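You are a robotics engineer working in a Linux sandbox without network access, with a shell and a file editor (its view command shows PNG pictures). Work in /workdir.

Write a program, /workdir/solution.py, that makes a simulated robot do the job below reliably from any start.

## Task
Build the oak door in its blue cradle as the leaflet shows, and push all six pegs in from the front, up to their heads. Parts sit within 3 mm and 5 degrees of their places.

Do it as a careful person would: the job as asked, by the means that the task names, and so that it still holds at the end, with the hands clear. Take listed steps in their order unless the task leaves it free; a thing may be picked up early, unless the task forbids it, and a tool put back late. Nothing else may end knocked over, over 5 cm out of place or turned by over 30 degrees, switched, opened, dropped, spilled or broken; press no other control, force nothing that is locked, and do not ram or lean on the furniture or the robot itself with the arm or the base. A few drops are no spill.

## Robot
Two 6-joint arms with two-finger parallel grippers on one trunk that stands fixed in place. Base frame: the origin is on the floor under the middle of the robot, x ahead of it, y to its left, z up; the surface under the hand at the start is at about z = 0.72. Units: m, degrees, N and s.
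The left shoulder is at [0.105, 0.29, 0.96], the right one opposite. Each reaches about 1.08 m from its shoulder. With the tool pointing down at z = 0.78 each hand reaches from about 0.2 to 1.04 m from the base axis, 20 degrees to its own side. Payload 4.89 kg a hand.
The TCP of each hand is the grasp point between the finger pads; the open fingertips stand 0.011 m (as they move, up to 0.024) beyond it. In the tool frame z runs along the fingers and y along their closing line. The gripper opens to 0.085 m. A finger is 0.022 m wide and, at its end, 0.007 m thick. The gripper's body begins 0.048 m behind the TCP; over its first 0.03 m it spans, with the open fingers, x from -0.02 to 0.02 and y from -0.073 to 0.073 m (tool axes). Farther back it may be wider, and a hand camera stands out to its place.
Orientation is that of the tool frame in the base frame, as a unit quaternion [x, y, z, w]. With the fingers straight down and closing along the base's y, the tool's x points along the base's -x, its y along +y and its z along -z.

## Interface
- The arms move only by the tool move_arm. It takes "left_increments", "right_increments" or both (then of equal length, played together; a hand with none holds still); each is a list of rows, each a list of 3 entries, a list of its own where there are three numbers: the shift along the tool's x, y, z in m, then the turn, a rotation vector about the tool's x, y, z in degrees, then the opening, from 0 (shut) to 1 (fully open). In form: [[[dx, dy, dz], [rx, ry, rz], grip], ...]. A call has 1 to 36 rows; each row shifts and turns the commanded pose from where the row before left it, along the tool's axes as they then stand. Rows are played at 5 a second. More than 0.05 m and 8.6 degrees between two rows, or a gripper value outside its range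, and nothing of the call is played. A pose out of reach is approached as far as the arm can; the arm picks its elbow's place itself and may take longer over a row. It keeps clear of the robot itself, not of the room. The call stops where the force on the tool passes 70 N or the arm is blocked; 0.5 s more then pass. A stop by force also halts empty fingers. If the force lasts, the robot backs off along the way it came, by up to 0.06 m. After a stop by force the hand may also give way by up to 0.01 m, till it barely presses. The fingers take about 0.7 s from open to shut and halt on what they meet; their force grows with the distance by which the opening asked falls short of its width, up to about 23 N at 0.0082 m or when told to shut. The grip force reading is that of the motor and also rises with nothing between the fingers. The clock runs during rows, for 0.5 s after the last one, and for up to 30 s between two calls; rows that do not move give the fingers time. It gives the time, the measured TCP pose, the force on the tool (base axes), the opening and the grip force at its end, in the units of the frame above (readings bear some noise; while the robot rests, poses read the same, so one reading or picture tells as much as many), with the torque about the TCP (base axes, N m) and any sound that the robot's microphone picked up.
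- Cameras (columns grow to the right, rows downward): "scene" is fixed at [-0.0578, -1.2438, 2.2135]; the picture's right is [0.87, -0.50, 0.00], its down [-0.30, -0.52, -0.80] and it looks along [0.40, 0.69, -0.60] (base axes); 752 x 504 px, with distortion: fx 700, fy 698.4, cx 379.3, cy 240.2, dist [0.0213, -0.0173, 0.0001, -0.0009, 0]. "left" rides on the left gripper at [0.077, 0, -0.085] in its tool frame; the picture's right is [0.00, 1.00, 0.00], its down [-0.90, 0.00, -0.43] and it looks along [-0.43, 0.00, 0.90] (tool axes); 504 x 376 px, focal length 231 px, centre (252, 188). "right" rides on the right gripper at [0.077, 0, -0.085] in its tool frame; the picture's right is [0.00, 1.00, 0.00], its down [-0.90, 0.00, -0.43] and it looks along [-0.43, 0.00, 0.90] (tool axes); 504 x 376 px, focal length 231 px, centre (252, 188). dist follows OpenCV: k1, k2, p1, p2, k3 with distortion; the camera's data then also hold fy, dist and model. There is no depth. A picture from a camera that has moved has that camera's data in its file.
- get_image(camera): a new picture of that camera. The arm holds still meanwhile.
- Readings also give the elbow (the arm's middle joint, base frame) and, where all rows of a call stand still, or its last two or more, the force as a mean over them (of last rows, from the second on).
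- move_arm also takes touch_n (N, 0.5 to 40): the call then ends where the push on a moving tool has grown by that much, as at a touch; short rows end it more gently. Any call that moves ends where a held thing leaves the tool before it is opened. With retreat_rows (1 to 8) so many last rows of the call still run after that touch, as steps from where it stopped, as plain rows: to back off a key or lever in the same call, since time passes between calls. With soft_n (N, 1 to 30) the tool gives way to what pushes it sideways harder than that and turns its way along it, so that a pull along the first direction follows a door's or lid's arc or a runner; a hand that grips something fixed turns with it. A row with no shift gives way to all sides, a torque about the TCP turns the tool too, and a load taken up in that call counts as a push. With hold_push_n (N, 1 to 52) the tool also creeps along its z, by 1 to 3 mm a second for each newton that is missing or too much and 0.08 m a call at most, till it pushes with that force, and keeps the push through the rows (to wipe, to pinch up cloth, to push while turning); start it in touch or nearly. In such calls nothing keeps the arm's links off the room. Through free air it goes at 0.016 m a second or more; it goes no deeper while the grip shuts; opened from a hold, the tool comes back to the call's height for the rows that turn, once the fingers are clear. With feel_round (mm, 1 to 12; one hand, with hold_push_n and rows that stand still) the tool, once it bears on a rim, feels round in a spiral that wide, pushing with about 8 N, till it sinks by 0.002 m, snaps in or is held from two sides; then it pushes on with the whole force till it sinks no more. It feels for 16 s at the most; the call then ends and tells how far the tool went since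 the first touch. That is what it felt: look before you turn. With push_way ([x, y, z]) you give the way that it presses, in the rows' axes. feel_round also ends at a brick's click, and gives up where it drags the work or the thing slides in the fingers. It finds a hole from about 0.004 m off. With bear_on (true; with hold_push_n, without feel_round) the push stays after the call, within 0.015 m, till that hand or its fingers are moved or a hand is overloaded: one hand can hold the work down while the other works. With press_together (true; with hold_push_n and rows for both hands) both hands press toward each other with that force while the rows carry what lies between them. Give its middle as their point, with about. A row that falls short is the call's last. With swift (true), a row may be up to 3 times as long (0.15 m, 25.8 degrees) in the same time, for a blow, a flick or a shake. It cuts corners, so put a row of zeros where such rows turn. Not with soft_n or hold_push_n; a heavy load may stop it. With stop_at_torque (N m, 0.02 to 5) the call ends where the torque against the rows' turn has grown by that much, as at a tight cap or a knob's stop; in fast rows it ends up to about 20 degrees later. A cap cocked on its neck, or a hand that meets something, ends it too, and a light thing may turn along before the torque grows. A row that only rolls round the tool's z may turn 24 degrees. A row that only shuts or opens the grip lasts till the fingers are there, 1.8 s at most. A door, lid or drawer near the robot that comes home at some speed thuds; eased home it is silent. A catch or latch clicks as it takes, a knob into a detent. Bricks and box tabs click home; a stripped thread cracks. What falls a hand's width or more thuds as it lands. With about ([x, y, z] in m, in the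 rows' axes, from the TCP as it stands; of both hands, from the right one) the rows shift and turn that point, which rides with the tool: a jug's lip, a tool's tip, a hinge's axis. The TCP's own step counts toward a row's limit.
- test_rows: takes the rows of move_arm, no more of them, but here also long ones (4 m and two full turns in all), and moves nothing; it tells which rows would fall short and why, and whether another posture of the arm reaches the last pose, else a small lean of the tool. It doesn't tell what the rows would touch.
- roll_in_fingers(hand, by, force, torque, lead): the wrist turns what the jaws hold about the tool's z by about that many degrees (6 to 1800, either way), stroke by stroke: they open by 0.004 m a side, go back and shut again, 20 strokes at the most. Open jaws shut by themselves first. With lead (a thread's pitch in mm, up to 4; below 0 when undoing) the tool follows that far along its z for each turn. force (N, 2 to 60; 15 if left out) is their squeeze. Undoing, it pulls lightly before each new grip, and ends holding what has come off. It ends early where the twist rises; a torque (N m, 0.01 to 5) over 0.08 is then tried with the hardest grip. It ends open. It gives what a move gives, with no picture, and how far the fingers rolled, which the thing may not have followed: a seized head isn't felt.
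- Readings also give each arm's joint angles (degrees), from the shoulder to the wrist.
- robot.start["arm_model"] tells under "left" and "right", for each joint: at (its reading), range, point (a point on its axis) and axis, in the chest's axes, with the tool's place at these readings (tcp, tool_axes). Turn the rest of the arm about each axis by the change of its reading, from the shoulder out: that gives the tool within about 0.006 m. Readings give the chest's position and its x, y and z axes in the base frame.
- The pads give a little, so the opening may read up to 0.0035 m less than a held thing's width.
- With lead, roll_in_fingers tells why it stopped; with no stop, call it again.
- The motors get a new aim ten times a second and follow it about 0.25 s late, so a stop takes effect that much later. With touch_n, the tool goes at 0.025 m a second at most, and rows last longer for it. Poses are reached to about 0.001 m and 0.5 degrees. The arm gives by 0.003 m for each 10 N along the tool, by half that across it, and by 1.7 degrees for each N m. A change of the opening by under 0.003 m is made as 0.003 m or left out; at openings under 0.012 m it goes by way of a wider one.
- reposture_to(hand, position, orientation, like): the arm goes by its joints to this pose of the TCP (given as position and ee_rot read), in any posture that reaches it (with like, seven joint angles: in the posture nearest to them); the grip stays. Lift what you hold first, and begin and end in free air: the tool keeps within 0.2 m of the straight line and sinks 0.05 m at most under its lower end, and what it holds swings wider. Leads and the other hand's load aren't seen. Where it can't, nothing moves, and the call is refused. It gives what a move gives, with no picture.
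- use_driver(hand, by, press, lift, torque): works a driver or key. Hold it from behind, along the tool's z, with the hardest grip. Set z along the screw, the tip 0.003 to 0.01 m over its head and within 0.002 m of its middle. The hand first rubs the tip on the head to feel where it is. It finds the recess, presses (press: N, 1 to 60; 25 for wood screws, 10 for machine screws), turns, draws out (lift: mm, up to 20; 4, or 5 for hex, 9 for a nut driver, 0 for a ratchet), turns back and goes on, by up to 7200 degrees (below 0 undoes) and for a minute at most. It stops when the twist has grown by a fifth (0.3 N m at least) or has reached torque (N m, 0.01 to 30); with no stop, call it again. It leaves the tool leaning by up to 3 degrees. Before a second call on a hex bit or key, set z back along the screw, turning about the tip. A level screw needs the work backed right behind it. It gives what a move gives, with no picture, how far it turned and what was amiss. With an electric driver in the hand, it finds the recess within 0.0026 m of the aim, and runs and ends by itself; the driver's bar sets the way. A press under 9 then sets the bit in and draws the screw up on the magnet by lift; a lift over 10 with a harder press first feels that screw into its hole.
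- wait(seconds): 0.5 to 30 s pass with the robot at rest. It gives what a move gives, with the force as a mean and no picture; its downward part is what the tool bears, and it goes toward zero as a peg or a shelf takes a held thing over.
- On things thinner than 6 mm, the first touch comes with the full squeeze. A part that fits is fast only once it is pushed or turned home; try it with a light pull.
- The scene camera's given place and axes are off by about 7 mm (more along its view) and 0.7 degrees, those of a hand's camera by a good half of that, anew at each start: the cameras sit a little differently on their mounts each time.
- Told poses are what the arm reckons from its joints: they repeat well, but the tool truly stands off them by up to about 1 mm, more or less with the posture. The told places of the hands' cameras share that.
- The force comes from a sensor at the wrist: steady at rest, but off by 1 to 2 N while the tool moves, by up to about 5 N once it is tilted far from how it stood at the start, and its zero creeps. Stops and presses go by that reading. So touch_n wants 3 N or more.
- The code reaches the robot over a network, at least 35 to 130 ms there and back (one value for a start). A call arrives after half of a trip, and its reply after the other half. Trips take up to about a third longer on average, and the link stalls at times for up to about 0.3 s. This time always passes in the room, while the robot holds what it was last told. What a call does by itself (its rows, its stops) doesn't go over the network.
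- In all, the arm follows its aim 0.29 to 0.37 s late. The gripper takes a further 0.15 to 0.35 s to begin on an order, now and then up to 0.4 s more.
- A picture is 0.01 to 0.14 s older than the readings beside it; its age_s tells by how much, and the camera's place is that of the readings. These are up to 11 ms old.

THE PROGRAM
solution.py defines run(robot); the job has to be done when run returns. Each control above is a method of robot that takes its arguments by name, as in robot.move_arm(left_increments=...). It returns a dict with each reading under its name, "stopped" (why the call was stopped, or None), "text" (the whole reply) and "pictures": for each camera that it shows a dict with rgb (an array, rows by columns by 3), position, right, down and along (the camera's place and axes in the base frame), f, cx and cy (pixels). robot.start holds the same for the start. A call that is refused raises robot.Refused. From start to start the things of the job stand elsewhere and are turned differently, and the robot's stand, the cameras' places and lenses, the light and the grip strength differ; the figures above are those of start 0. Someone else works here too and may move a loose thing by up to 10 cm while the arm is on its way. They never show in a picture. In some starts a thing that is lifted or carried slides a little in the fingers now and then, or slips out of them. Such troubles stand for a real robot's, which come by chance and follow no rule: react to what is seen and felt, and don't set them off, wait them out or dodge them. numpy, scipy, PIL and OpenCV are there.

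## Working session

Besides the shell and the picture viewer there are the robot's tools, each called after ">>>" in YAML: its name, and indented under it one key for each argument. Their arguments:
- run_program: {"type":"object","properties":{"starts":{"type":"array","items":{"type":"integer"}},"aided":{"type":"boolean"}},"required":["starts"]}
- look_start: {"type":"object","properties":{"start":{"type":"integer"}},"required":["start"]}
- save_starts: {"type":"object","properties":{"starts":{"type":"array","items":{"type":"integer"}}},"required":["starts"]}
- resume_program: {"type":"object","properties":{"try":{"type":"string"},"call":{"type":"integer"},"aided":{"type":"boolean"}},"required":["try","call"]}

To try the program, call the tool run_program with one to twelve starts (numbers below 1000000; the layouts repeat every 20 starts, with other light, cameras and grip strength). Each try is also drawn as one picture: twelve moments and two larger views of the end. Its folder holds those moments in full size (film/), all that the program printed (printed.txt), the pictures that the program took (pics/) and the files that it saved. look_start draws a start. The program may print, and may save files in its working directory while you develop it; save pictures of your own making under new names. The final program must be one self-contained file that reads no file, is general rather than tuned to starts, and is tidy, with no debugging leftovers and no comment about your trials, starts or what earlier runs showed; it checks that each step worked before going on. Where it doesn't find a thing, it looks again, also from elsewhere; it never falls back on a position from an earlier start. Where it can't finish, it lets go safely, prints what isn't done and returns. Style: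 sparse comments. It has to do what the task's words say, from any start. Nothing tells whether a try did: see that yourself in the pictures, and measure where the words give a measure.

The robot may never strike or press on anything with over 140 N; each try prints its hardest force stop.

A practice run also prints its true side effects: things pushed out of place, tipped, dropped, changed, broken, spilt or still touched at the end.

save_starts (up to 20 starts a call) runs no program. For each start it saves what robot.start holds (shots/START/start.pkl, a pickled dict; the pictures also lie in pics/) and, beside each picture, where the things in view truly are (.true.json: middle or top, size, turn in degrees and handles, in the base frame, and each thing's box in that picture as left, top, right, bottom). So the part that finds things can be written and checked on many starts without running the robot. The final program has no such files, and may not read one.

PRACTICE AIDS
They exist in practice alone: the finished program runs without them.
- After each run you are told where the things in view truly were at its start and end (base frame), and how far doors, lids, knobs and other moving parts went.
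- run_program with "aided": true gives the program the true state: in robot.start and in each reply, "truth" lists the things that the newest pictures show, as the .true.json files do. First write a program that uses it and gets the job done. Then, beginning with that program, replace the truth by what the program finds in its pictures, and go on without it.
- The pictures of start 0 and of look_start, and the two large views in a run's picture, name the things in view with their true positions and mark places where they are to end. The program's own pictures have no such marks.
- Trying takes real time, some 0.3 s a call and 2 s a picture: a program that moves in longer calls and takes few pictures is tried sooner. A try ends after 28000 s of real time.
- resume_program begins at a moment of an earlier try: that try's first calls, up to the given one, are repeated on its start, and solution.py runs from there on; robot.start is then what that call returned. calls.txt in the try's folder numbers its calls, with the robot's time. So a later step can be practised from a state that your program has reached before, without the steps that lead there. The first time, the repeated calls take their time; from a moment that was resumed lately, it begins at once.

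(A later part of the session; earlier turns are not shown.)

```bash
cd /workdir && cat src/d_hand.py src/e_find.py
```

```text
# ---------------------------------------------------------------- moving a hand

STANDOFF = 45
NOWHERE = shift(-2000 * Z)


class Hand:
    def __init__(self, robot, side):
        self.robot, self.side = robot, side
        start = robot.start
        self.chain = Chain(side, 1000 * np.add(start["chest position"], start["arm_model"][side]["point"][0]))
        self.read(start)
        self.aim, self.opening = self.pose, OPEN
        self.mount = Body(None, inv(self.pose) @ camera_pose(start["pictures"][side]))
        self.rest = shift(self.chain.base + (320, 20 * self.chain.mirror[1], 150)) @ HALF_TURNS[1]
        self.parked = self.spheres([self.chain.joints(self.rest)])
        self.other = self.load = self.hold = None
        self.claim, self.brink = [], 0

    def read(self, reply):
        def get(name):
            return np.array(reply[f"{self.side}_{name}"], float)

        self.pose = shift(1000 * get("position"))
        self.pose[:3, :3] = Rotation.from_quat(get("ee_rot")).as_matrix()
        self.force, self.width = get("contact_force"), 1000 * float(get("gripper_width"))
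        self.angles = np.delete(get("joint angles"), 2)

    def look(self, picture=None):
        picture = picture or self.robot.get_image(camera=self.side)["pictures"][self.side]
        return View(picture, self.mount, [Body(hand_shape(round(h.width)), h.pose) for h in (self, self.other)])

    def viewpoint(self, point, heading, dip, distance):
        """The tool pose from which a point shows well clear of the fingers."""
        sight = shift(point) @ turn(Z, heading) @ turn(Y, dip) @ shift(-distance * X)
        return sight @ turn(Y, -16) @ frame(0 * X, Y, Z, X) @ inv(self.mount.pose)

    def play(self, poses, **options):
        """Sends a row for each pose; gives the reason if the robot stopped short."""
        steps = [untwist(inv(a) @ b) for a, b in zip([self.aim] + poses, poses)]
        rows = [[(s[:3] / 1000).tolist(), s[3:].tolist(), self.opening / OPEN] for s in steps]
        for i in range(0, len(rows), 36):
            reply = self.robot.move_arm(**{f"{self.side}_increments": rows[i:i + 36]}, **options)
            self.read(reply)
            self.other.read(reply)
            stopped, barred = reply["stopped"], any("out of reach" in key for key in reply)
            if stopped or barred:
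                break
        self.aim = self.pose if stopped or barred else poses[-1]
        for hand in (self, self.other):
            hand.mind_load(stopped or "")
        if barred and not stopped:
            raise Trouble(f"the {self.side} arm fell short")
        return stopped

    def mind_load(self, report):
        if self.load:
            self.load.pose = self.pose @ self.hold
            if self.width < 4 or f"{self.side} hand" in report and "left the tool" in report:
                self.load.pose, self.load = NOWHERE, None
                raise Trouble("the part slipped out of the fingers")

    def follow(self, path, pace, **options):
        """Moves along closely spaced poses at up to pace mm a row, easing in and out."""
        steps = np.array([untwist(inv(a) @ b) for a, b in zip(path, path[1:])])
        rows = np.r_[0, np.cumsum(np.maximum(norm(steps[:, :3], axis=1) / pace, norm(steps[:, 3:], axis=1) / 7))]
        count = int(np.ceil(rows[-1] + 1.01))
        speed = np.r_[0.5, np.ones(count - 2), 0.5]
        marks = np.interp(np.cumsum(speed) / speed.sum() * rows[-1], rows, np.arange(len(path)))
        at = np.minimum(marks.astype(int), len(path) - 2)
        return self.play([between(path[i], path[i + 1], m - i) for i, m in zip(at, marks)] + path[-1:], **options)

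    def slide(self, goal, pace=12, **options):
        if any(self.chain.joints(between(self.aim, goal, t)) is None for t in (0.5, 1)):
            raise Trouble(f"the {self.side} hand can't reach that far")
        return self.follow([self.aim, goal], pace, **options)

    def settle(self, goal, back, tolerance):
        """Brings the load to a pose, backing off to come again where the joints stick."""
        aim = goal
        for tries_left in (2, 1, 0):
            stopped = self.slide(aim, 3, touch_n=6)
            error = apply(goal @ self.hold, self.load.shape.corners) - self.load.corners()
            if stopped or not tries_left or norm(np.cross(error, back), axis=1).max() < norm(back) * tolerance:
                return
            aim = between(aim, goal @ inv(self.pose) @ aim, 0.8)
            self.slide(shift(back) @ aim, 4)

    def set_opening(self, width):
        self.opening = float(np.clip(width, 0, OPEN))
        return self.play([self.aim] * 4)

    def back_off(self):
        self.slide(self.aim @ shift(-STANDOFF * Z), 10)

    def spheres(self, qs, width=None, load=None):
        balls = hand_balls(round(width or max(self.width, self.opening)))[0]
        return self.chain.balls(qs, balls if load is None else np.r_[balls, load])

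    def rooms(self, qs, bodies, load=None, berth=10):
        """For each posture, the clearance of the arm, its hand and its load from some bodies and the other arm."""
        own, other = self.spheres(qs, load=load), self.other
        apart = gaps(own, other.spheres([other.angles] + other.claim)) - berth
        return np.minimum(distances(*own, bodies), apart).reshape(len(qs), -1).min(1)

    def route(self, goal, bodies):
        """The legs of a free way to a pose, each as tool poses with the pace between them, or None."""
        q = self.chain.joints(goal)
        load = carried_balls(self.load.shape, self.hold) if self.load else None
        bodies = [b for b in bodies if b is not self.load]
        brink = min(self.brink, self.pose[0, 3] - 30, goal[0, 3] - 30) if self.load else -np.inf

        def rooms(qs):
            return np.minimum(self.rooms(qs, bodies, load), self.chain.forward(qs)[0][:, 0, 3] - brink)

        nodes = q is not None and find_path(self.chain, self.angles, q, rooms)
        if not nodes:
            return None
        lines = [joint_line(a, b, 1.5)[1:] for a, b in zip(nodes, nodes[1:])]
        return [(list(self.chain.forward(line)[0]), np.clip(2 * rooms(line), 8, 25 if self.load else 40))
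                for line in lines if len(line)]

    def travel(self, route):
        for path, paces in route:
            stopped = self.follow([self.aim] + path, paces)
            if stopped:
                raise Trouble(f"the {self.side} hand was stopped: {stopped}")
            # The rows are relative, so the robot's aim drifts away from the one kept here.
            self.aim = between(self.aim, self.pose, 0.75)


# ---------------------------------------------------------------- finding things by their colour

CELL = 4
IN_SIGHT = 0.4


def chroma(view):
    r, g, b = np.log(cv2.GaussianBlur(view.image, (0, 0), 1.0) + 4).transpose(2, 0, 1)
    return r - g, g - b


def blue(view, table):
    red, yellow = chroma(view)
    return np.clip((-red - yellow - 0.08) / 0.1, 0, 1)


def oak(view, table):
    """How much redder than the table each pixel is."""
    red, yellow = chroma(view)
    hue = red - 0.75 * yellow
    patch = np.c_[np.mgrid[-280:60:10, -500:500:10].reshape(2, -1).T, np.zeros(3400)]
    patch = apply(table, patch)
    column, row = view.project(patch[view.shows(patch, [])]).round().astype(int).T
    wooden = (red + yellow)[row, column] > 0.15
    if wooden.sum() < 20:
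        return np.zeros_like(hue)
    plain_hue = np.percentile(hue[row, column][wooden], 40)
    plain_warmth = np.percentile((red + yellow)[row, column][wooden], 40)
    return np.clip((hue - plain_hue - 0.02) / 0.045, 0, 1) * np.clip((red + yellow - plain_warmth + 0.2) / 0.1, 0, 1)


class Search:
    """Looks for resting shapes in the space that all views show in one colour."""

    def __init__(self, views, colour, table, area, known=()):
        self.views, self.table, self.known = views, table, list(known)
        self.grid = np.stack(np.meshgrid(*(np.arange(*span(side), CELL) for side in area), 0), -1)[:, :, 0]
        self.colours = [colour(view, table) for view in views]
        self.free = [1 - view.covered(view.hands + self.known) for view in views]

    def exclude(self, body):
        self.known.append(body)
        self.free = [free * (1 - view.covered([body])) for view, free in zip(self.views, self.free)]

    def layer(self, height):
        points, sums = apply(self.table, self.grid + height * Z), 0
        for view, colour, free in zip(self.views, self.colours, self.free):
            sums += cv2.remap(np.dstack([colour * free, free]), view.project(points).astype(np.float32), None, 1)
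        return (sums[..., 0] / (sums[..., 1] + 0.4)) ** 3

    def candidates(self, shape, rest, yaws, count=3):
        """The likeliest poses, with their scores, of a shape that rests like this at some of these yaws."""
        lo, hi = np.sort(apply(rest, shape.corners), axis=0)[[0, -1]]
        heights = np.linspace(lo[2], hi[2], 9)[[2, 4, 6, 7]]
        filled = np.mean([self.layer(h) for h in heights], 0)
        above = self.layer(hi[2] + 14)
        half = np.maximum((hi - lo)[:2] / 2, CELL)
        size = int((norm(half) + 14) / CELL) + 1
        cells = np.dstack(np.meshgrid(*[np.arange(-size, size + 1) * CELL] * 2))
        scores = []
        for yaw in yaws:
            out = (abs(cells @ turn(Z, yaw)[:2, :2]) - half).max(2)
            inside = np.clip(0.5 - out / CELL, 0, 1)
            around = np.clip(2 - abs(out - 8) / CELL, 0, 1)
            inside, around = inside / inside.sum(), around / around.sum()
            scores.append(cv2.filter2D(filled, -1, inside - 0.7 * around) - 0.5 * cv2.filter2D(above, -1, inside))
        best, found = np.max(scores, 0), []
        while len(found) < count and best.max() > 0.03:
            cell = np.unravel_index(best.argmax(), best.shape)
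            yaw = yaws[np.argmax([score[cell] for score in scores])]
            found.append((best[cell], self.table @ shift(self.grid[cell]) @ turn(Z, yaw) @ rest))
            best[norm(self.grid - self.grid[cell], axis=2) < 25] = -1
        return found

    def find(self, variants, yaws, reach, count=12):
        """The best match among variants (shape, resting pose) that all take up the same space, or None."""
        shape, rest = variants[0]
        trials = []
        for filled, pose in self.candidates(shape, rest, yaws, count):
            body = Body(shape, pose)
            trials.append((snap(self.views, body, self.known, lattice((reach, reach))) + 0.2 * filled, body))
        if not trials:
            return None
        body = max(trials, key=lambda trial: trial[0])[1]
        fit(self.views, {body: (4, 4, 4, 1, 1, 2)}, self.known, reaches=COARSE[1:], arm_error=(0.1, 0.02))
        body = max((Body(other, body.pose @ inv(rest) @ pose) for other, pose in variants),
                   key=lambda variant: evidence(self.views, variant, self.known))
        return body if support(self.views, body, self.known)[0] > 0.28 else None


class Hunt:
    """Looks for oak parts that may lie anyhow, in the oak that the known bodies don't account for."""

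    def __init__(self, views, table):
        self.views, self.table, self.random = views, table, np.random.default_rng(0)
        self.colours = [oak(view, table) for view in views]
        self.votes, self.masks = [], {}

    def covered(self, view, bodies):
        for body in bodies:
            if (view, body, body.pose.tobytes()) not in self.masks:
                self.masks[view, body, body.pose.tobytes()] = view.covered([body]) > 0.3
        return np.any([self.masks[view, body, body.pose.tobytes()] for body in bodies], 0)

    def assume(self, known):
        """Each pixel votes for or against a further part; it abstains where a known body may hide one."""
        self.votes = [colour * ~self.covered(view, view.hands + [b for b in known if b.shape in SYMMETRY])
                      - (1 - colour) * ~self.covered(view, view.hands + known)
                      for view, colour in zip(self.views, self.colours)]

    def poll(self, points):
        return [cv2.remap(votes, view.project(points).astype(np.float32), None, cv2.INTER_LINEAR)
                for view, votes in zip(self.views, self.votes)]

    def agreement(self, shape, poses):
        """For each pose, the share of the shape's outline that shows as oak less the share that doesn't."""
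        points, areas = shape.skin
        points, total = apply(poses, points), 0
        for view, votes in zip(self.views, self.poll(points)):
            sight = ((view.eye() - poses[:, :3, 3])[:, None] @ poses[:, :3, :3])[:, 0]
            total += (votes * abs(sight @ areas.T)).sum(1) / norm(sight, axis=1)
        height = points[..., 2].min(1) - self.table[2, 3]
        unlikely = np.interp(height, (-500, 0, 12, 40, 400), (10, 0, 0.01, 0.3 * (shape is PEG) + 0.03, 0.4))
        return 2 * total / (len(self.views) * norm(areas, axis=1).sum()) - unlikely

    def within(self, points):
        local = apply(inv(self.table), points)
        return (abs(local) < (360, 600, 300)).all(1) & ~LEAFLET.holds(local - 15 * X).astype(bool)

    def seeds(self):
        """Places that show as unaccounted oak from many sides, the likeliest first."""
        places = []
        for view, votes in zip(self.views, self.votes):
            pixels = self.random.permutation(np.argwhere(votes > 0.5))[:3000, ::-1]
            rays = np.c_[(pixels - view.centre) / view.focal, np.ones(len(pixels))] @ view.camera()[:3, :3].T
            heights = self.table[2, 3] + 3 + 280 * self.random.random((20, len(rays))) ** 3
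            found = view.eye() + rays * ((heights - view.eye()[2]) / rays[:, 2])[..., None]
            places.append(found.reshape(-1, 3)[self.within(found.reshape(-1, 3))])
        places = np.vstack(places + [self.table[:3, 3]])
        scores = np.concatenate([sum(np.minimum(votes, 2 * votes) for votes in self.poll(some[None]))[0]
                                 for some in np.array_split(places, len(places) // 30000 + 1)])
        best = places[np.argsort(-scores)[:20000]]
        return best[np.sort(np.unique(best // 8, axis=0, return_index=True)[1])]

    def climb(self, shape, poses, known):
        """Lets many guesses wander towards better agreement, dropping the worst as their steps shrink."""
        size, rounds, probes = norm(shape.hi), 36, self.random.permutation(shape.skin[0])[:50]
        for i, step in enumerate(np.geomspace(size / 4, 0.5, rounds)):
            tries = max(14, 700 // len(poses))
            twists = self.random.normal(size=(len(poses) * tries, 6)) * np.repeat((step, np.degrees(step / size)), 3)
            twists[:, 3:] *= np.minimum(size / np.hypot(np.roll(shape.hi, 1), np.roll(shape.hi, 2)), 6)
            moves = twist(twists * (self.random.random(twists.shape) < 0.5)).reshape(len(poses), tries, 4, 4)
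            moves[:, 0] = np.eye(4)
            moves[:, 1:4] = moves[:, 1:4] @ QUARTER_TURNS[self.random.integers(24, size=(len(poses), 3))]
            trials = (poses[:, None] @ moves).reshape(-1, 4, 4)
            scores = self.agreement(shape, trials) + self.within(trials[:, :3, 3])
            if i > 12:
                depths = -distances(apply(trials, probes).reshape(-1, 3), 0, known).reshape(len(trials), -1)
                scores -= np.clip(depths / 4 - 0.4, 0, 1).mean(1)
            scores = scores.reshape(len(poses), tries)
            order = np.argsort(-scores.max(1))[:max(4, int(200 * 0.87 ** i))]
            poses = trials[order * tries + scores[order].argmax(1)]
        return poses[0]

    def credit(self, body, known):
        """How well the pictures bear a body out; nothing if it shows the wrong colour or rests on nothing."""
        resting = spacing(body.shape, [body.pose], known + [Body(TABLE, self.table)]) < 6
        plausible = resting and self.agreement(body.shape, body.pose[None])[0] > -0.02
        share, pieces = support(self.views, body, known)
        return plausible * share * pieces / (pieces + 3)

    def find(self, part, known):
        """Moves a part to where it agrees best with the pictures; tells whether they bear that out."""
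        self.assume(known)
        places, rivals = self.seeds(), [Body(part.shape, part.pose)]
        polish(self.views, rivals[0], known)
        while len(places) and len(rivals) < (9 if part.shape is PEG else 5):
            guesses = twist(np.c_[np.resize(places, (200, 3)), Rotation.random(200, len(rivals)).as_rotvec(degrees=True)])
            guesses[:10 * (len(rivals) == 1)] = part.pose
            rivals.append(Body(part.shape, self.climb(part.shape, guesses, known)))
            polish(self.views, rivals[-1], known)
            if self.credit(rivals[-1], known) > (0.5 if part.shape is PANEL else 0.6):
                break
            if part.shape is PEG or len(rivals) > 2:
                places = places[norm(places - rivals[-1].pose[:3, 3], axis=1) > 60]
        rivals = [rival for rival in rivals if self.credit(rival, known) > IN_SIGHT]
        if rivals:
            part.pose = max(rivals, key=lambda rival: evidence(self.views, rival, known)).pose
        return bool(rivals)


def polish(views, part, scene):
    """Lays a roughly known part on the edges seen, and turns it the right way round."""
    reach = np.r_[2, 2, 2, np.degrees(2 / np.hypot(np.roll(part.shape.hi, 1), np.roll(part.shape.hi, 2)))]
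    twists = np.random.default_rng(0).normal(size=(4000, 6)) * reach
    twists[0] = 0
    for scale in (1.5, 1, 0.5):
        snap(views, part, scene, scale * twists, part.pose, 0.01)
        turn_right(views, part, scene, 0)
    fit(views, {part: tuple(reach)}, scene, reaches=COARSE[2:], arm_error=(0.3, 0.05))
    turn_right(views, part, scene, 0)


def turn_right(views, part, scene, doubt=0.3):
    """Turns a part over if the pictures show it to be the other way round."""
    others, judge = [body for body in scene if body is not part], hollowness if part.shape in HOLLOWS else evidence
    flips = [np.eye(4)] + HALF_TURNS * (part.shape in (STILE, END_RAIL) or part.shape is PEG and not doubt)
    scores = [judge(views, Body(part.shape, part.pose @ flip), others) for flip in flips]
    if max(scores) > scores[0] + doubt:
        part.pose = part.pose @ flips[np.argmax(scores)]
```

```bash
cd /workdir && cat src/c_vision.py; cat dev/wrap.py; cat dev/dev.sh dev/mk.sh dev/res.py dev/ed.py
```

```text
# ---------------------------------------------------------------- fitting shapes to pictures

ARM_ERROR = (0.5, 0.1)
COARSE, FINE = (4, 3, 2, 1.5, 1, 1), (2, 1.5, 1, 0.8)


@lru_cache(None)
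def hand_shape(width):
    """What a hand hides from the cameras, with the edges of its pads as lines."""
    half, tip = width / 2, fingertip(width)
    solids, lines = [box(38, 42, (-240, -78)), box(20, 45, (-78, -48))], []
    for s in SIDES:
        solids += [box(11, (s * half, s * (half + 8)), (tip - 38, tip + 1)),
                   box(11, (s * (half + 8), s * (half + 16)), (tip - 38, tip)),
                   np.r_[box(21, (s * (half + 1), s * (half + 30)), (tip - 50, tip - 37)),
                         box(21, (s * 10, s * 72), (tip - 95, tip - 85))]]
        lines += [[(11, s * (half + 1.5), tip - 37.7), (11, s * (half + 1.5), tip - 6.7)],
                  [(11, s * (half + 6.65), tip - 37.7), (11, s * (half + 6.65), tip - 13.7)],
                  [(11, s * (half + 1.5), tip - 37.7), (11, s * (half + 6.65), tip - 37.7)]]
    return Shape(solids, lines, piece=4, edged=0)


def camera_pose(picture):
    return frame(np.multiply(picture["position"], 1000), picture["right"], picture["down"], picture["along"])


class View:
    """A picture from a hand's camera, with the pose of that hand."""

    def __init__(self, picture, mount, hands):
        self.image = np.asarray(picture["rgb"], np.float32)
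        self.focal, self.centre = picture["f"], np.array([picture["cx"], picture["cy"]]) - 0.5
        self.mount, self.hands, self.hand = mount, hands, hands[0]

    def camera(self):
        return self.hand.pose @ self.mount.pose

    def project(self, points):
        local = apply(inv(self.camera()), points)
        return local[..., :2] / np.maximum(local[..., 2:], 1) * self.focal + self.centre

    def eye(self):
        return self.camera()[:3, 3]

    def shows(self, points, bodies):
        pixels = self.project(points)
        shown = ((pixels > 5) & (pixels < np.subtract(self.image.shape[1::-1], 6))).all(1)
        shown[shown] = ~hidden(self.eye(), points[shown], self.hands + bodies)
        return shown

    def covered(self, bodies):
        """A mask of the pixels that these bodies take up."""
        rows, columns = self.image.shape[:2]
        pixels = np.dstack(np.meshgrid(np.arange(0.5, columns, 2), np.arange(0.5, rows, 2)))
        rays = np.c_[(pixels.reshape(-1, 2) - self.centre) / self.focal, np.ones(pixels.size // 2)]
        mask = hidden(self.eye(), apply(self.camera(), 2000 * rays), bodies).reshape(pixels.shape[:2])
        return cv2.dilate(cv2.resize(mask.astype(np.float32), (columns, rows)), np.ones((3, 3)))

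    def edges(self, points, steps, reach):
        """For each piece of edge: the nearest edge in the picture, its normal and how clear it is."""
        pixels, along = self.project(points), self.project(points + steps / 2) - self.project(points - steps / 2)
        length = norm(along, axis=1) + 1e-6
        normals = along[:, ::-1] * (-1, 1) / length[:, None]
        offsets = np.arange(-2 * reach - 2, 2 * reach + 2.01, 0.25)
        grid = (pixels[:, None, None] + along[:, None, None] * np.linspace(-0.4, 0.4, 7)[:, None, None]
                + normals[:, None, None] * offsets[:, None]).astype(np.float32).reshape(len(points), -1, 2)
        samples = cv2.remap(self.image, grid, None, cv2.INTER_CUBIC, borderMode=cv2.BORDER_REPLICATE)
        profile = samples.reshape(len(points), 7, -1, 3).mean(1)
        slope = 4 * norm(gaussian_filter1d(profile, 2, axis=1, order=1, mode="nearest"), axis=2)
        before, here, after = slope[:, :-2], slope[:, 1:-1], slope[:, 2:]
        merit = here * ((here > before) & (here >= after)) * np.exp(-0.5 * (offsets[1:-1] / reach) ** 2)
        best = np.arange(len(points)), merit.argmax(1)
        before, here, after = before[best], here[best], after[best]
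        offset = offsets[1:-1][best[1]] + (before - after) / np.minimum(before - 2 * here + after, -1e-6) / 8
        clear = np.clip((here - 4) / 25, 0, 1) * (merit[best] > 0)
        return np.where(clear > 0, offset, 0), normals, clear, np.clip((length - 1) / 6, 0, 1)

    def outline(self, body, scene):
        points, steps = apply(body.pose, body.shape.points), body.shape.steps @ body.pose[:3, :3].T
        rays = body.shape.points - apply(inv(body.pose), self.eye())
        shown = abs((rays * body.shape.normals).sum(1)) < 0.2 * norm(rays, axis=1)
        if body is not self.hand:
            shown[shown] = self.shows(points[shown], list(dict.fromkeys([body] + scene)))
        return points[shown], steps[shown]

    def match(self, body, scene, reach):
        points, steps = self.outline(body, scene)
        return (points, *self.edges(points, steps, reach)) if len(points) else None

    @cached_property
    def grain(self):
        """The direction of the picture's edges as a doubled angle, weighted by how clear they are."""
        smooth = np.log(cv2.GaussianBlur(self.image, (0, 0), 0.7) + 20)
        across, down = (cv2.Sobel(smooth, -1, *way) / 8 for way in ((1, 0), (0, 1)))
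        field = np.dstack([(down ** 2 - across ** 2).sum(2), (-2 * across * down).sum(2)])
        return cv2.GaussianBlur(field / (norm(field, axis=2, keepdims=True) + 0.002), (0, 0), 0.7)

    def sweep(self, body, scene, motions):
        """How well a body's edges agree with the picture after each of many small motions, and the most they could."""
        points, steps = self.outline(body, scene)
        if not len(points):
            return np.zeros(len(motions)), 0
        along = (self.project(points + steps / 2) - self.project(points - steps / 2)) @ (1, 1j) + 1e-6
        size = np.minimum(abs(along), 8)
        wanted = size * (along / abs(along)) ** 2
        scores = []
        for some in np.array_split(motions, len(motions) // 2000 + 1):
            seen = cv2.remap(self.grain, self.project(apply(some, points)).astype(np.float32), None, cv2.INTER_LINEAR)
            scores.append(seen[..., 0] @ wanted.real + seen[..., 1] @ wanted.imag)
        return np.concatenate(scores), size.sum()


def lattice(reach, step=2):
    """Twists on a grid round zero."""
    reach = np.r_[reach, np.zeros(6 - len(reach))]
    axes = [np.arange(-(r // s), r // s + 1) * s for r, s in zip(reach, np.broadcast_to(step, 6))]
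    return np.stack(np.meshgrid(*axes), -1).reshape(-1, 6)


def snap(views, body, scene, twists, about=np.eye(4), reluctance=0):
    """Moves a body by the twist after which its edges agree best with the pictures, and tells how well they do."""
    motions = about @ twist(twists) @ inv(about)
    scores, most = map(sum, zip(*(view.sweep(body, scene, motions) for view in views)))
    sizes = norm(twists / (abs(twists).max(0) + 1e-6), axis=1)
    best = (scores - reluctance * sizes * (most + 1)).argmax()
    body.pose = motions[best] @ body.pose
    return scores[best] / (most + 40)


def evidence(views, body, scene):
    """Grows with each edge that the pictures show and shrinks with each that they don't."""
    score, most = map(sum, zip(*(view.sweep(body, scene, np.eye(4)[None]) for view in views)))
    return score[0] - 0.2 * most


def hollowness(views, body, scene):
    """How much darker than their rims a body's holes and grooves show."""
    mouths, rims = np.transpose(HOLLOWS[body.shape], (1, 0, 2))
    points, total = apply(body.pose, [mouths, mouths + rims, mouths - rims]), 0
    for view in views:
        shown = view.shows(points.reshape(-1, 3), [body] + scene).reshape(3, -1).all(0)
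        pixels = view.project(points).astype(np.float32)
        light = np.log(cv2.remap(view.image, pixels, None, cv2.INTER_LINEAR).sum(2) + 20)
        weights = shown * np.clip(norm(pixels[1] - pixels[0], axis=1) / 2 - 0.7, 0, 1)
        total += (np.clip(light[1:].min(0) - light[0], 0, 0.6) - 0.15) @ weights
    return total


def align_mount(views):
    """Shifts a camera on its mount until the finger pads show where they are."""
    shifts = twist(lattice((11, 11, 20), 1))
    scores = sum(view.sweep(view.hand, [], view.camera() @ shifts @ inv(view.camera()))[0] for view in views)
    views[0].mount.pose = views[0].mount.pose @ inv(shifts[scores.argmax()])


def firmness(sigma, within=np.eye(4)):
    """Inverse covariance of a body's pose, from how far it may shift and turn in a frame that it stands within."""
    rates = np.array([untwist(within @ twist(1e-3 * way) @ inv(within)) for way in np.eye(6)]) * 1e3
    return rates / np.repeat(sigma, 6 // len(sigma)) ** 2 @ rates.T


def fit(views, loose, scene, anchors=(), reaches=FINE, arm_error=ARM_ERROR):
    """Moves the loose bodies, given with how far they may be off, until their edges lie on those seen."""
    bodies = [b for b in loose if b.shape] + list(anchors)
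    scene = list(dict.fromkeys(scene + bodies))
    loose = {**loose, **{view.hand: arm_error for view in views}}
    slot = {body: slice(6 * i, 6 * i + 6) for i, body in enumerate(loose)}
    prior = block_diag(*(sigma if np.ndim(sigma) == 2 else firmness(sigma) for sigma in loose.values()))
    first = {body: inv(body.pose) for body in loose}
    for reach in reaches:
        rows = [np.zeros((0, len(prior) + 2))]
        for view in views:
            camera = view.camera()
            for body in bodies + [view.hand] * (view.mount in loose):
                found = view.match(body, scene, reach)
                if found is None:
                    continue
                points, offsets, normals, clear, size = found
                local = apply(inv(camera), points)
                pull = np.c_[normals, -(normals * local[:, :2]).sum(1) / local[:, 2]] * view.focal / local[:, 2:]
                block = np.c_[np.zeros((len(points), len(prior))), offsets, clear * size / (1 + clear @ size / 30)]
                for mover, T, sign in ((body, body.pose, 1), (view.hand, view.hand.pose, -1), (view.mount, camera, -1)):
                    if mover in loose:
                        g = pull @ camera[:3, :3].T @ T[:3, :3]
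                        block[:, slot[mover]] += sign * np.c_[g, np.radians(np.cross(apply(inv(T), points), g))]
                rows.append(block)
        rows = np.vstack(rows)
        J, offsets, weights = rows[:, :-2], rows[:, -2], rows[:, -1]
        moved, step = np.concatenate([untwist(first[b] @ b.pose) for b in loose]), np.zeros(len(prior))
        for _ in range(6):
            weighted = J.T * (4 * weights / (1 + ((J @ step - offsets) / (0.45 * reach)) ** 2) ** 2)
            step = np.linalg.solve(weighted @ J + prior, weighted @ offsets - prior @ moved)
        for body in loose:
            body.pose = body.pose @ twist(step[slot[body]])


def support(views, body, scene):
    """The share of a body's edges that the pictures bear out, and how many pieces of edge do so."""
    good = total = 0
    for view in views:
        found = view.match(body, scene, 1)
        if found:
            _, offsets, _, clear, size = found
            good += (np.sqrt(clear) * np.exp(-(offsets / 0.8) ** 2)) @ size
            total += size.sum()
    return good / (total + 1), good


# ======== development logging
import pickle, traceback, time, os
np.set_printoptions(suppress=True, linewidth=220, precision=2)
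_log = open("log.txt", "w"); _n = {"calls": 0, "fit": 0, "job": None, "t0": time.time()}
NM = {STILE: "stile", END_RAIL: "end", CENTRE_RAIL: "centre", PANEL: "panel", PEG: "peg", CRADLE: "cradle"}
def log(*a): print(*a, file=_log, flush=True)
def rel(T):
    return untwist(inv(_n["job"].cradle.pose) @ T)
class Spy:
    def __init__(s, r): s.r = r; s.start = r.start; s.Refused = r.Refused
    def __getattr__(s, k):
        def f(**kw):
            _n["calls"] += 1; rep = getattr(s.r, k)(**kw); _n["rep"] = rep
            if "truth" in rep and k == "get_image": _n["truth"] = rep["truth"]
            return rep
        return f
_play = Hand.play
def play(self, poses, **o):
    try: st = _play(self, poses, **o)
    except Trouble: log("   #%d lost at" % _n["calls"], rel(self.pose)[:3].round(0), _n["rep"]["stopped"], "of", len(poses), "thud" * ("thud" in _n["rep"]["text"])); raise
    rep = _n["rep"]
    snd = [l for l in rep["text"].split("\n") if any(w in l.lower() for w in ("sound", "heard", "click", "thud"))]
    log("   #%d t%.0f %s n%d" % (_n["calls"], rep["clock"], self.side[0], len(poses)), "at", rel(self.pose)[:3].round(1), "err", (self.pose - poses[-1])[:3, 3].round(1),
        "%.1f°" % norm(untwist(inv(self.pose) @ poses[-1])[3:]), "F", self.force.round(1), "w%.1f" % self.width, o or "", (st or "")[:90], *snd)
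    return st
Hand.play = play
def overlay(view, bodies, scene, sc=2):
    im = cv2.resize(view.image.astype(np.uint8)[:, :, ::-1], None, fx=sc, fy=sc, interpolation=cv2.INTER_CUBIC)
    for i, b in enumerate(bodies):
        P, D = view.outline(b, scene)
        a, c = [(view.project(P + q * .25 * D) + .5) * sc - .5 for q in (-1, 1)]
        for p, q in zip(a, c): cv2.line(im, tuple((p * 16).astype(int)), tuple((q * 16).astype(int)), (0, 255, 0) if i == 0 else (255, 255, 0), 1, cv2.LINE_AA, 4)
    return cv2.rotate(im, cv2.ROTATE_180)
SHAPES = {v: k for k, v in list(globals().items()) if isinstance(v, Shape)}
def pack(views, bodies):
    return dict(views=[dict(rgb=v.image.astype(np.uint8), f=v.focal, c=v.centre, side=int(v.mount is _n["job"].hands[1].mount), mount=v.mount.pose, hands=[b.pose for b in v.hands], w=v.widths) for v in views],
                bodies=[(SHAPES.get(b.shape), b.pose) for b in bodies])
_look = Hand.look
def look(self, *a):
    v = _look(self, *a); v.widths = [round(h.width) for h in (self, self.other)]; return v
Hand.look = look
_fit = fit
def fit(views, loose, scene, anchors=(), *a, **kw):
    job = _n["job"]
    if not job.seen or _n.get("quiet") or len(views) > 3: return _fit(views, loose, scene, anchors, *a, **kw)
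    _n["fit"] += 1; before = {b: b.pose for b in list(loose) + [v.hand for v in views]}
    everything = list(dict.fromkeys(list(loose) + list(anchors) + scene)); data = pack(views, everything); data.update(n=len(loose), anchors=len(anchors), sig=list(loose.values()))
    pickle.dump(data, open("fit%03d.pkl" % _n["fit"], "wb"))
    out = _fit(views, loose, scene, anchors, *a, **kw)
    for b in loose:
        if b.shape and b is list(loose)[0]: log("  fit%03d" % _n["fit"], NM.get(b.shape), rel(b.pose).round(1), "moved", np.r_[(b.pose - before[b])[:3, 3], untwist(inv(before[b]) @ b.pose)[3:]].round(1), "sup", np.round([support([v], b, scene) for v in views], 2).tolist())
    if 0: log("         views moved", *[np.r_[(v.hand.pose - before[v.hand])[:3, 3], untwist(inv(before[v.hand]) @ v.hand.pose)[3:]].round(2) for v in views])
    for i, v in enumerate(views): cv2.imwrite("fit%03d_%d.jpg" % (_n["fit"], i), overlay(v, [b for b in list(loose) + list(anchors) if b.shape], list(loose)[:1] + scene))
    return out
_pick = Job.pick
def pick(self, part, plan):
    G = part.pose @ inv(plan.hold)
    log("== pick", NM[part.shape], plan.hand.side, "giver" * bool(plan.hand.other.load), "cost %.1f w%.0f z" % (plan.cost, plan.width), G[:3, 2], "cam", G[:3, 0], "real %.0fs" % (time.time() - _n["t0"]))
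    return _pick(self, part, plan)
Job.pick = pick
_place = Job.place
def place(self, hand, step):
    G = self.goal(step) @ inv(hand.hold); log("== place", step.name, hand.side, "z", G[:3, 2], "cam", G[:3, 0]); return _place(self, hand, step)
Job.place = place
_fif = Job.find_in_fingers
def fif(self, hand, views):
    b = hand.load.pose; pads = hand.pose @ shift((fingertip(hand.width) - 8) * Z); out = _fif(self, hand, views)
    log("  slid", untwist(inv(pads) @ hand.load.pose @ inv(b) @ pads)[[0, 2, 4]].round(1), "views", len(views)); return out
Job.find_in_fingers = fif
_insert = Job.insert
def insert(self, hand, step, aside):
    ok = _insert(self, hand, step, aside); log("  INSERT", step.name, "ok" if ok else "MISS", "goal", rel(self.goal(step))[:3].round(1), "part", rel(hand.load.pose)[:3].round(1)); return ok
Job.insert = insert
_check = Job.check
def check(self, step, part, views):
    _check(self, step, part, views); log("  CHECK", step.name, "ok" if step in self.placed else "BAD", untwist(inv(self.goal(step)) @ part.pose).round(1))
Job.check = check
def dump_state(job, name):
    st = dict(cradle=job.cradle.pose.tolist(), loose=[(SHAPES[b.shape], b.pose.tolist()) for b in job.loose], racks=[(SHAPES[b.shape], b.pose.tolist()) for b in job.racks],
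              placed={s.name: b.pose.tolist() for s, b in job.placed.items()}, call=_n["calls"],
              hands=[dict(mount=h.mount.pose.tolist(), aim=h.aim.tolist(), opening=h.opening, brink=h.brink, load=job.loose.index(h.load) if h.load else None, hold=None if h.hold is None else h.hold.tolist()) for h in job.hands])
    pickle.dump(st, open(name, "wb"))
_advance = Job.advance
def advance(self, step):
    dump_state(self, "state%03d.pkl" % _n["calls"]); return _advance(self, step)
Job.advance = advance
_tour = Job.tour
def tour(self, *a):
    dump_state(self, "state%03d.pkl" % _n["calls"]) if self.loose else None
    v = _tour(self, *a); _n["tours"] = _n.get("tours", 0) + 1; d = pack(v, self.scene()); d["truth"] = _n.get("truth"); pickle.dump(d, open("tour%d.pkl" % _n["tours"], "wb")); return v
Job.tour = tour
_hfind = Hunt.find
def hfind(self, part, known):
    ok = _hfind(self, part, known); log("  HUNT", NM[part.shape], ok, "tour", _n["tours"], rel(part.pose)[:3].round(0), "up", part.pose[2, :3], "sup %.2f agree %.2f" % (support(self.views, part, known)[0], self.agreement(part.shape, part.pose[None])[0])); return ok
Hunt.find = hfind
def note(name):
    f = getattr(Job, name)
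    def g(self, *a, **k):
        log("== " + name, "real %.0fs" % (time.time() - _n["t0"])); out = f(self, *a, **k)
        if out is not None: log("  ", name, "->", out)
        return out
    setattr(Job, name, g)
for name in ("hand_over", "set_down", "take_stock", "looks_seated", "rake", "tip_up", "free_up", "inspect"):
    if hasattr(Job, name): note(name)
DROPS = {} #DROPS
_travel = Hand.travel
def travel(self, route):
    job = _n["job"]; steps = job.due(); key = steps[0].name if steps else None
    if self.load and key in DROPS and key not in _n and route:
        _n[key] = 1
        if _n["rng"].random() < DROPS[key]:
            path = [self.aim] + sum((p for p, _ in route), []); end = path[-1]; k = int(_n["rng"].integers(max(1, len(path) // 5), len(path)))
            self.follow(path[:k + 1], 25); log("  DROP", key, "from", rel(self.load.pose)[:3].round(0))
            part, self.load = self.load, None; self.opening = self.width + 8
            self.follow(path[k:k + 6] + path[min(k + 5, len(path) - 1):][:1], 12); self.play([self.aim] * 5); self.opening = 0; self.play([self.aim] * 4)
            self.load = part; self.mind_load(""); self.load.pose = self.pose @ self.hold
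            return self.travel(self.route(end, job.obstacles()))
    return _travel(self, route)
Hand.travel = travel
_init = Job.__init__
def init(self, robot): _n["job"] = self; _n["rng"] = np.random.default_rng(int(robot.start["pictures"]["left"]["rgb"].sum())); _init(self, robot)
Job.__init__ = init
_trouble = Trouble.__init__
def trouble(self, *a): log("!! TROUBLE", *a); Exception.__init__(self, *a)
Trouble.__init__ = trouble
_run = run
def run(robot):
    try: _run(Spy(robot))
    except Exception: log(traceback.format_exc()); print(traceback.format_exc()[-300:])
    log("done real %.0fs" % (time.time() - _n["t0"]))
cd /workdir; sh dev/mk.sh; cat /tmp/lib.py dev/wrap.py | sed "s/^DROPS = {} #DROPS/DROPS = ${1:-dict()}/" > solution.py; python3 -c "exec(open('/tmp/lib.py').read())"
cd /workdir; cat src/[a-z]_*.py > /tmp/lib.py
import sys,pickle,subprocess
# res.py RUN CALL [script] : solution.py resumes with the state saved at that call
run,call=sys.argv[1:3]; subprocess.run(['sh','dev/mk.sh'])
st=pickle.load(open(f'runs/{run}/state{int(call):03d}.pkl','rb'))
s=pickle.load(open(f'shots/{int(run.split("start")[1])%20}/start.pkl','rb'))
st['arm_model']=s['arm_model']; st['chest']=list(map(float,s['chest position']))
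for h in st['hands']: h['brink']=float(h['brink']); h['opening']=float(h['opening'])
src=open('/tmp/lib.py').read()+open('dev/wrap.py').read()+'\n_ST='+repr(st)+'''
def experiment(job): job.build()
def run(robot):
    spy=Spy(robot); st=_ST; _n["calls"]=st["call"]
    pic=dict(position=[0,0,0],right=X,down=Y,along=Z,rgb=np.zeros(3))
    spy.start={**robot.start,"arm_model":st["arm_model"],"chest position":st["chest"],"pictures":dict(left=pic,right=pic)}
    job=Job(spy); job.seen=True; job.cradle.pose=np.array(st['cradle'])
    mk=lambda L:[Body(globals()[n],np.array(p)) for n,p in L]
    job.loose,job.racks=mk(st['loose']),mk(st['racks']); job.placed={s:Body(s.shape,np.array(st['placed'][s.name])) for s in STEPS if s.name in st['placed']}
    for h,d in zip(job.hands,st['hands']):
        h.mount.pose=np.array(d['mount']); h.aim=np.array(d['aim']); h.opening=d['opening']; h.brink=d['brink']
        if d['load'] is not None: h.load=job.loose[d['load']]; h.hold=np.array(d['hold'])
    try: experiment(job)
    except Exception: log(traceback.format_exc()); print(traceback.format_exc()[-400:])
    dump_state(job,"state%03d.pkl" % _n["calls"]); log("done real %.0fs call %d" % (time.time() - _n["t0"],_n["calls"]))
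'''+(open(sys.argv[3]).read() if len(sys.argv)>3 else '')
open('solution.py','w').write(src); exec(compile(src,'s','exec'),{})
def sub(path,a,b,n=1):
    s=open(path).read(); assert s.count(a)>=1,(path,a); open(path,'w').write(s.replace(a,b) if n==0 else s.replace(a,b,n))
def cut(path,a,b,new):
    s=open(path).read(); i=s.index(a); j=len(s) if b is None else s.index(b,i); open(path,'w').write(s[:i]+new+s[j:])
A,B,C,D,E,F,G,H=['/workdir/src/'+n for n in 'a_shapes.py b_arm.py c_vision.py d_hand.py e_find.py f_steps.py g_bench.py h_job.py'.split()]
```

```bash
cd /workdir && cp -r src /tmp/src_v6 && cat dev/t9.py && sed -n 1,60p dev/t7.py && ls runs | tail -30 && cat dev/sum.sh dev/lg.sh
```

```text
exec(open('/workdir/dev/t7.py').read().split("if __name__")[0])
def staged(k,n):
    job=world(k); C=job.cradle.pose
    for s in STEPS[:n]:
        p=next(p for p in job.loose if p.shape is s.shape); job.loose.remove(p); p.pose=C@s.pose; job.placed[s]=p
    for h in job.hands: job.park(h)
    return job
def what(job,part):
    for p in job.loose:
        if p is not part and p.shape is part.shape: p.pose=NOWHERE
    log=[]
    Job.pick=lambda s,p,plan:log.append('pick%s %s w%d c%.0f'%('' if p is part else ' OTHER',plan.hand.side[0],plan.width,plan.cost))
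    class Done(Exception): pass
    def fd(s,hand,opening,*a): log.append(('rake ' if opening==0 else 'tip ')+hand.side[0]); raise Done
    Job.feel_down=fd
    try: job.fetch(job.due())
    except Done: pass
    except Trouble: log.append('NONE')
    return log[0]
def settle(job,shape,pose):
    return pose
if __name__=='__main__':
  for k in map(int,sys.argv[1:]):
    for n in (5,):
        job=staged(k,n); C=job.cradle.pose; p=next(p for p in job.loose if p.shape is PANEL); out=[]
        for y in (-152,-79,0,79,150):
            for name,T in (('steep',shift(-37,y,69)@turn(Y,19)),('lean',shift(-62,y,58)@turn(Y,39)),('plate',shift(-106,y,11.5)@turn(Y,86)),('flat',shift(-125,y,7)@turn(Y,90))):
                p.pose=C@T; t=time.time(); out.append('%s:%s'%(name,what(job,p)))
            print(k,n,y,*out,sep=' | ',flush=True); out=[]
exec(open('/workdir/dev/ld.py').read())
class R: pass
def world(k):
    robot=R(); robot.start=pickle.load(open(f'/workdir/shots/{k}/start.pkl','rb'))
    job=Job(robot); C=job.cradle.pose=trueC(k); job.seen=True
    for t in json.load(open(f'/workdir/shots/{k}/pics/000_left.true.json'))['things']:
        if 'stile' in t['name']: job.loose.append(Body(STILE,shift(np.array(t['centre'])*1000+.5*Z)@turn(Z,t['yaw']+90)@turn(Y,t['tilt'])))
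    for sh,p in [(END_RAIL,(-180,290,103)),(END_RAIL,(-80,290,103)),(CENTRE_RAIL,(20,290,103)),(PANEL,(-50,-320,78.5)),(PANEL,(30,-320,78.5))]+[(PEG,(-149.3,-425+38*i,33)) for i in range(6)]:
        job.loose.append(Body(sh,C@shift(p)@turn(Y,-4*(sh is PEG)))); job.racks.append(Body(RACKS[sh],C@shift(p)))
    for h in job.hands: h.brink=C[0,3]-250
    return job
OUT=[]
def play(self,poses,**o):
    self.aim=self.pose=poses[-1]; q=self.chain.joints(self.pose); self.angles=self.angles if q is None else q
    if self.opening>0: self.width=self.opening
    else: self.width=self.want
    if self.load: self.load.pose=self.pose@self.hold
    if o.get('touch_n') and self.load and self.sj.step_out is not None: pass
Hand.play=play; Hand.look=lambda self,*a: 'view'
snap=lambda *a,**k:1; fit=lambda *a,**k:None; support=lambda *a:(1,1)
turn_right=lambda *a:None; Job.measure=lambda *a:1; Job.find_in_fingers=lambda *a:None
class FV:
    def __init__(s,h): s.hand=Body(None,h.pose)
Hand.look=lambda self,*a: FV(self)
_pick=Job.pick
def pick(self,part,plan):
    plan.hand.want=plan.width; plan.hand.sj=self; self.step_out=None; OUT.append('%s%s%.1f'%('>'*bool(plan.hand.other.load),plan.hand.side[0],plan.cost)); return _pick(self,part,plan)
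Job.pick=pick
def insert(self,hand,step,aside): hand.play([self.seat(step,hand.hold)]); return True
Job.insert=insert
_w=Job.witness
def witness(self,hand,step):
    v=_w(self,hand,step); OUT.append('' if len(v)>1 else '(NONE)'); return v
Job.witness=witness
_sd=Job.set_down
def sd(self,*a): OUT.append('DOWN'); return _sd(self,*a)
Job.set_down=sd
def dry(job,n=60):
    for h in job.hands: job.park(h)
    for _ in range(n):
        steps=job.due(); done=len(job.placed)
        if not steps: break
        try: job.advance(steps)
        except Trouble as e: OUT.append(steps[0].name+' !! '+str(e)); break
        if len(job.placed)>done: OUT.append('|')
if __name__=='__main__':
  for k in map(int,sys.argv[1:]):
    job=world(k); t=time.time(); OUT.clear(); dry(job)
    print(k,' '.join(filter(None,OUT)),round(time.time()-t,1),flush=True)
014_start24
014_start25
014_start26
014_start27
014_start28
014_start29
014_start30
014_start31
015_start20
015_start21
015_start22
015_start26
015_start27
015_start29
015_start30
016_start20
017_start21
017_start23
017_start24
017_start25
017_start26
017_start27
017_start30
017_start33
018_start24
019_start24
020_start24
021_start24
022_start24
023_start24
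#!/bin/bash
for d in "$@"; do echo "## $d $(tail -1 $d/log.txt)"; grep -v "^    [a-z_~^]" $d/log.txt | awk '/^== pick/{p=$3" "$4; if($5=="giver") print "  handover "p} /slid/{s=$0; gsub(/[\[\]]/," ",s); split(s,a," "); if (a[2]^2+a[3]^2>16||a[4]^2>36) print "  ["p"]" $0} /MISS|BAD|TROUBLE|lost at|Error|Refused|thud|HUNT|DROP|== (set_down|rake|tip_up)|seated -> False|stopped in row.*(block|passed)/{print "  ["p"] " $0} /CHECK.* ok/{n++} END{print "  placed",n}' | grep -v "slipped out" | sed 's/  */ /g; s/stopped in row.*measured one//' | cut -c1-130; done
#!/bin/bash
grep -v "^ *File\|^    [a-z_~^]\|^ *[~^]*$\|^Traceback\|^<run\|^$" $1/log.txt | sed 's/stopped in row \([0-9]*\) ([a-z]* hand): the force on the tool changed.*/TOUCH \1/; s/{.touch_n.: \([0-9]*\)}/t\1/; s/  */ /g' | cut -c1-190
```

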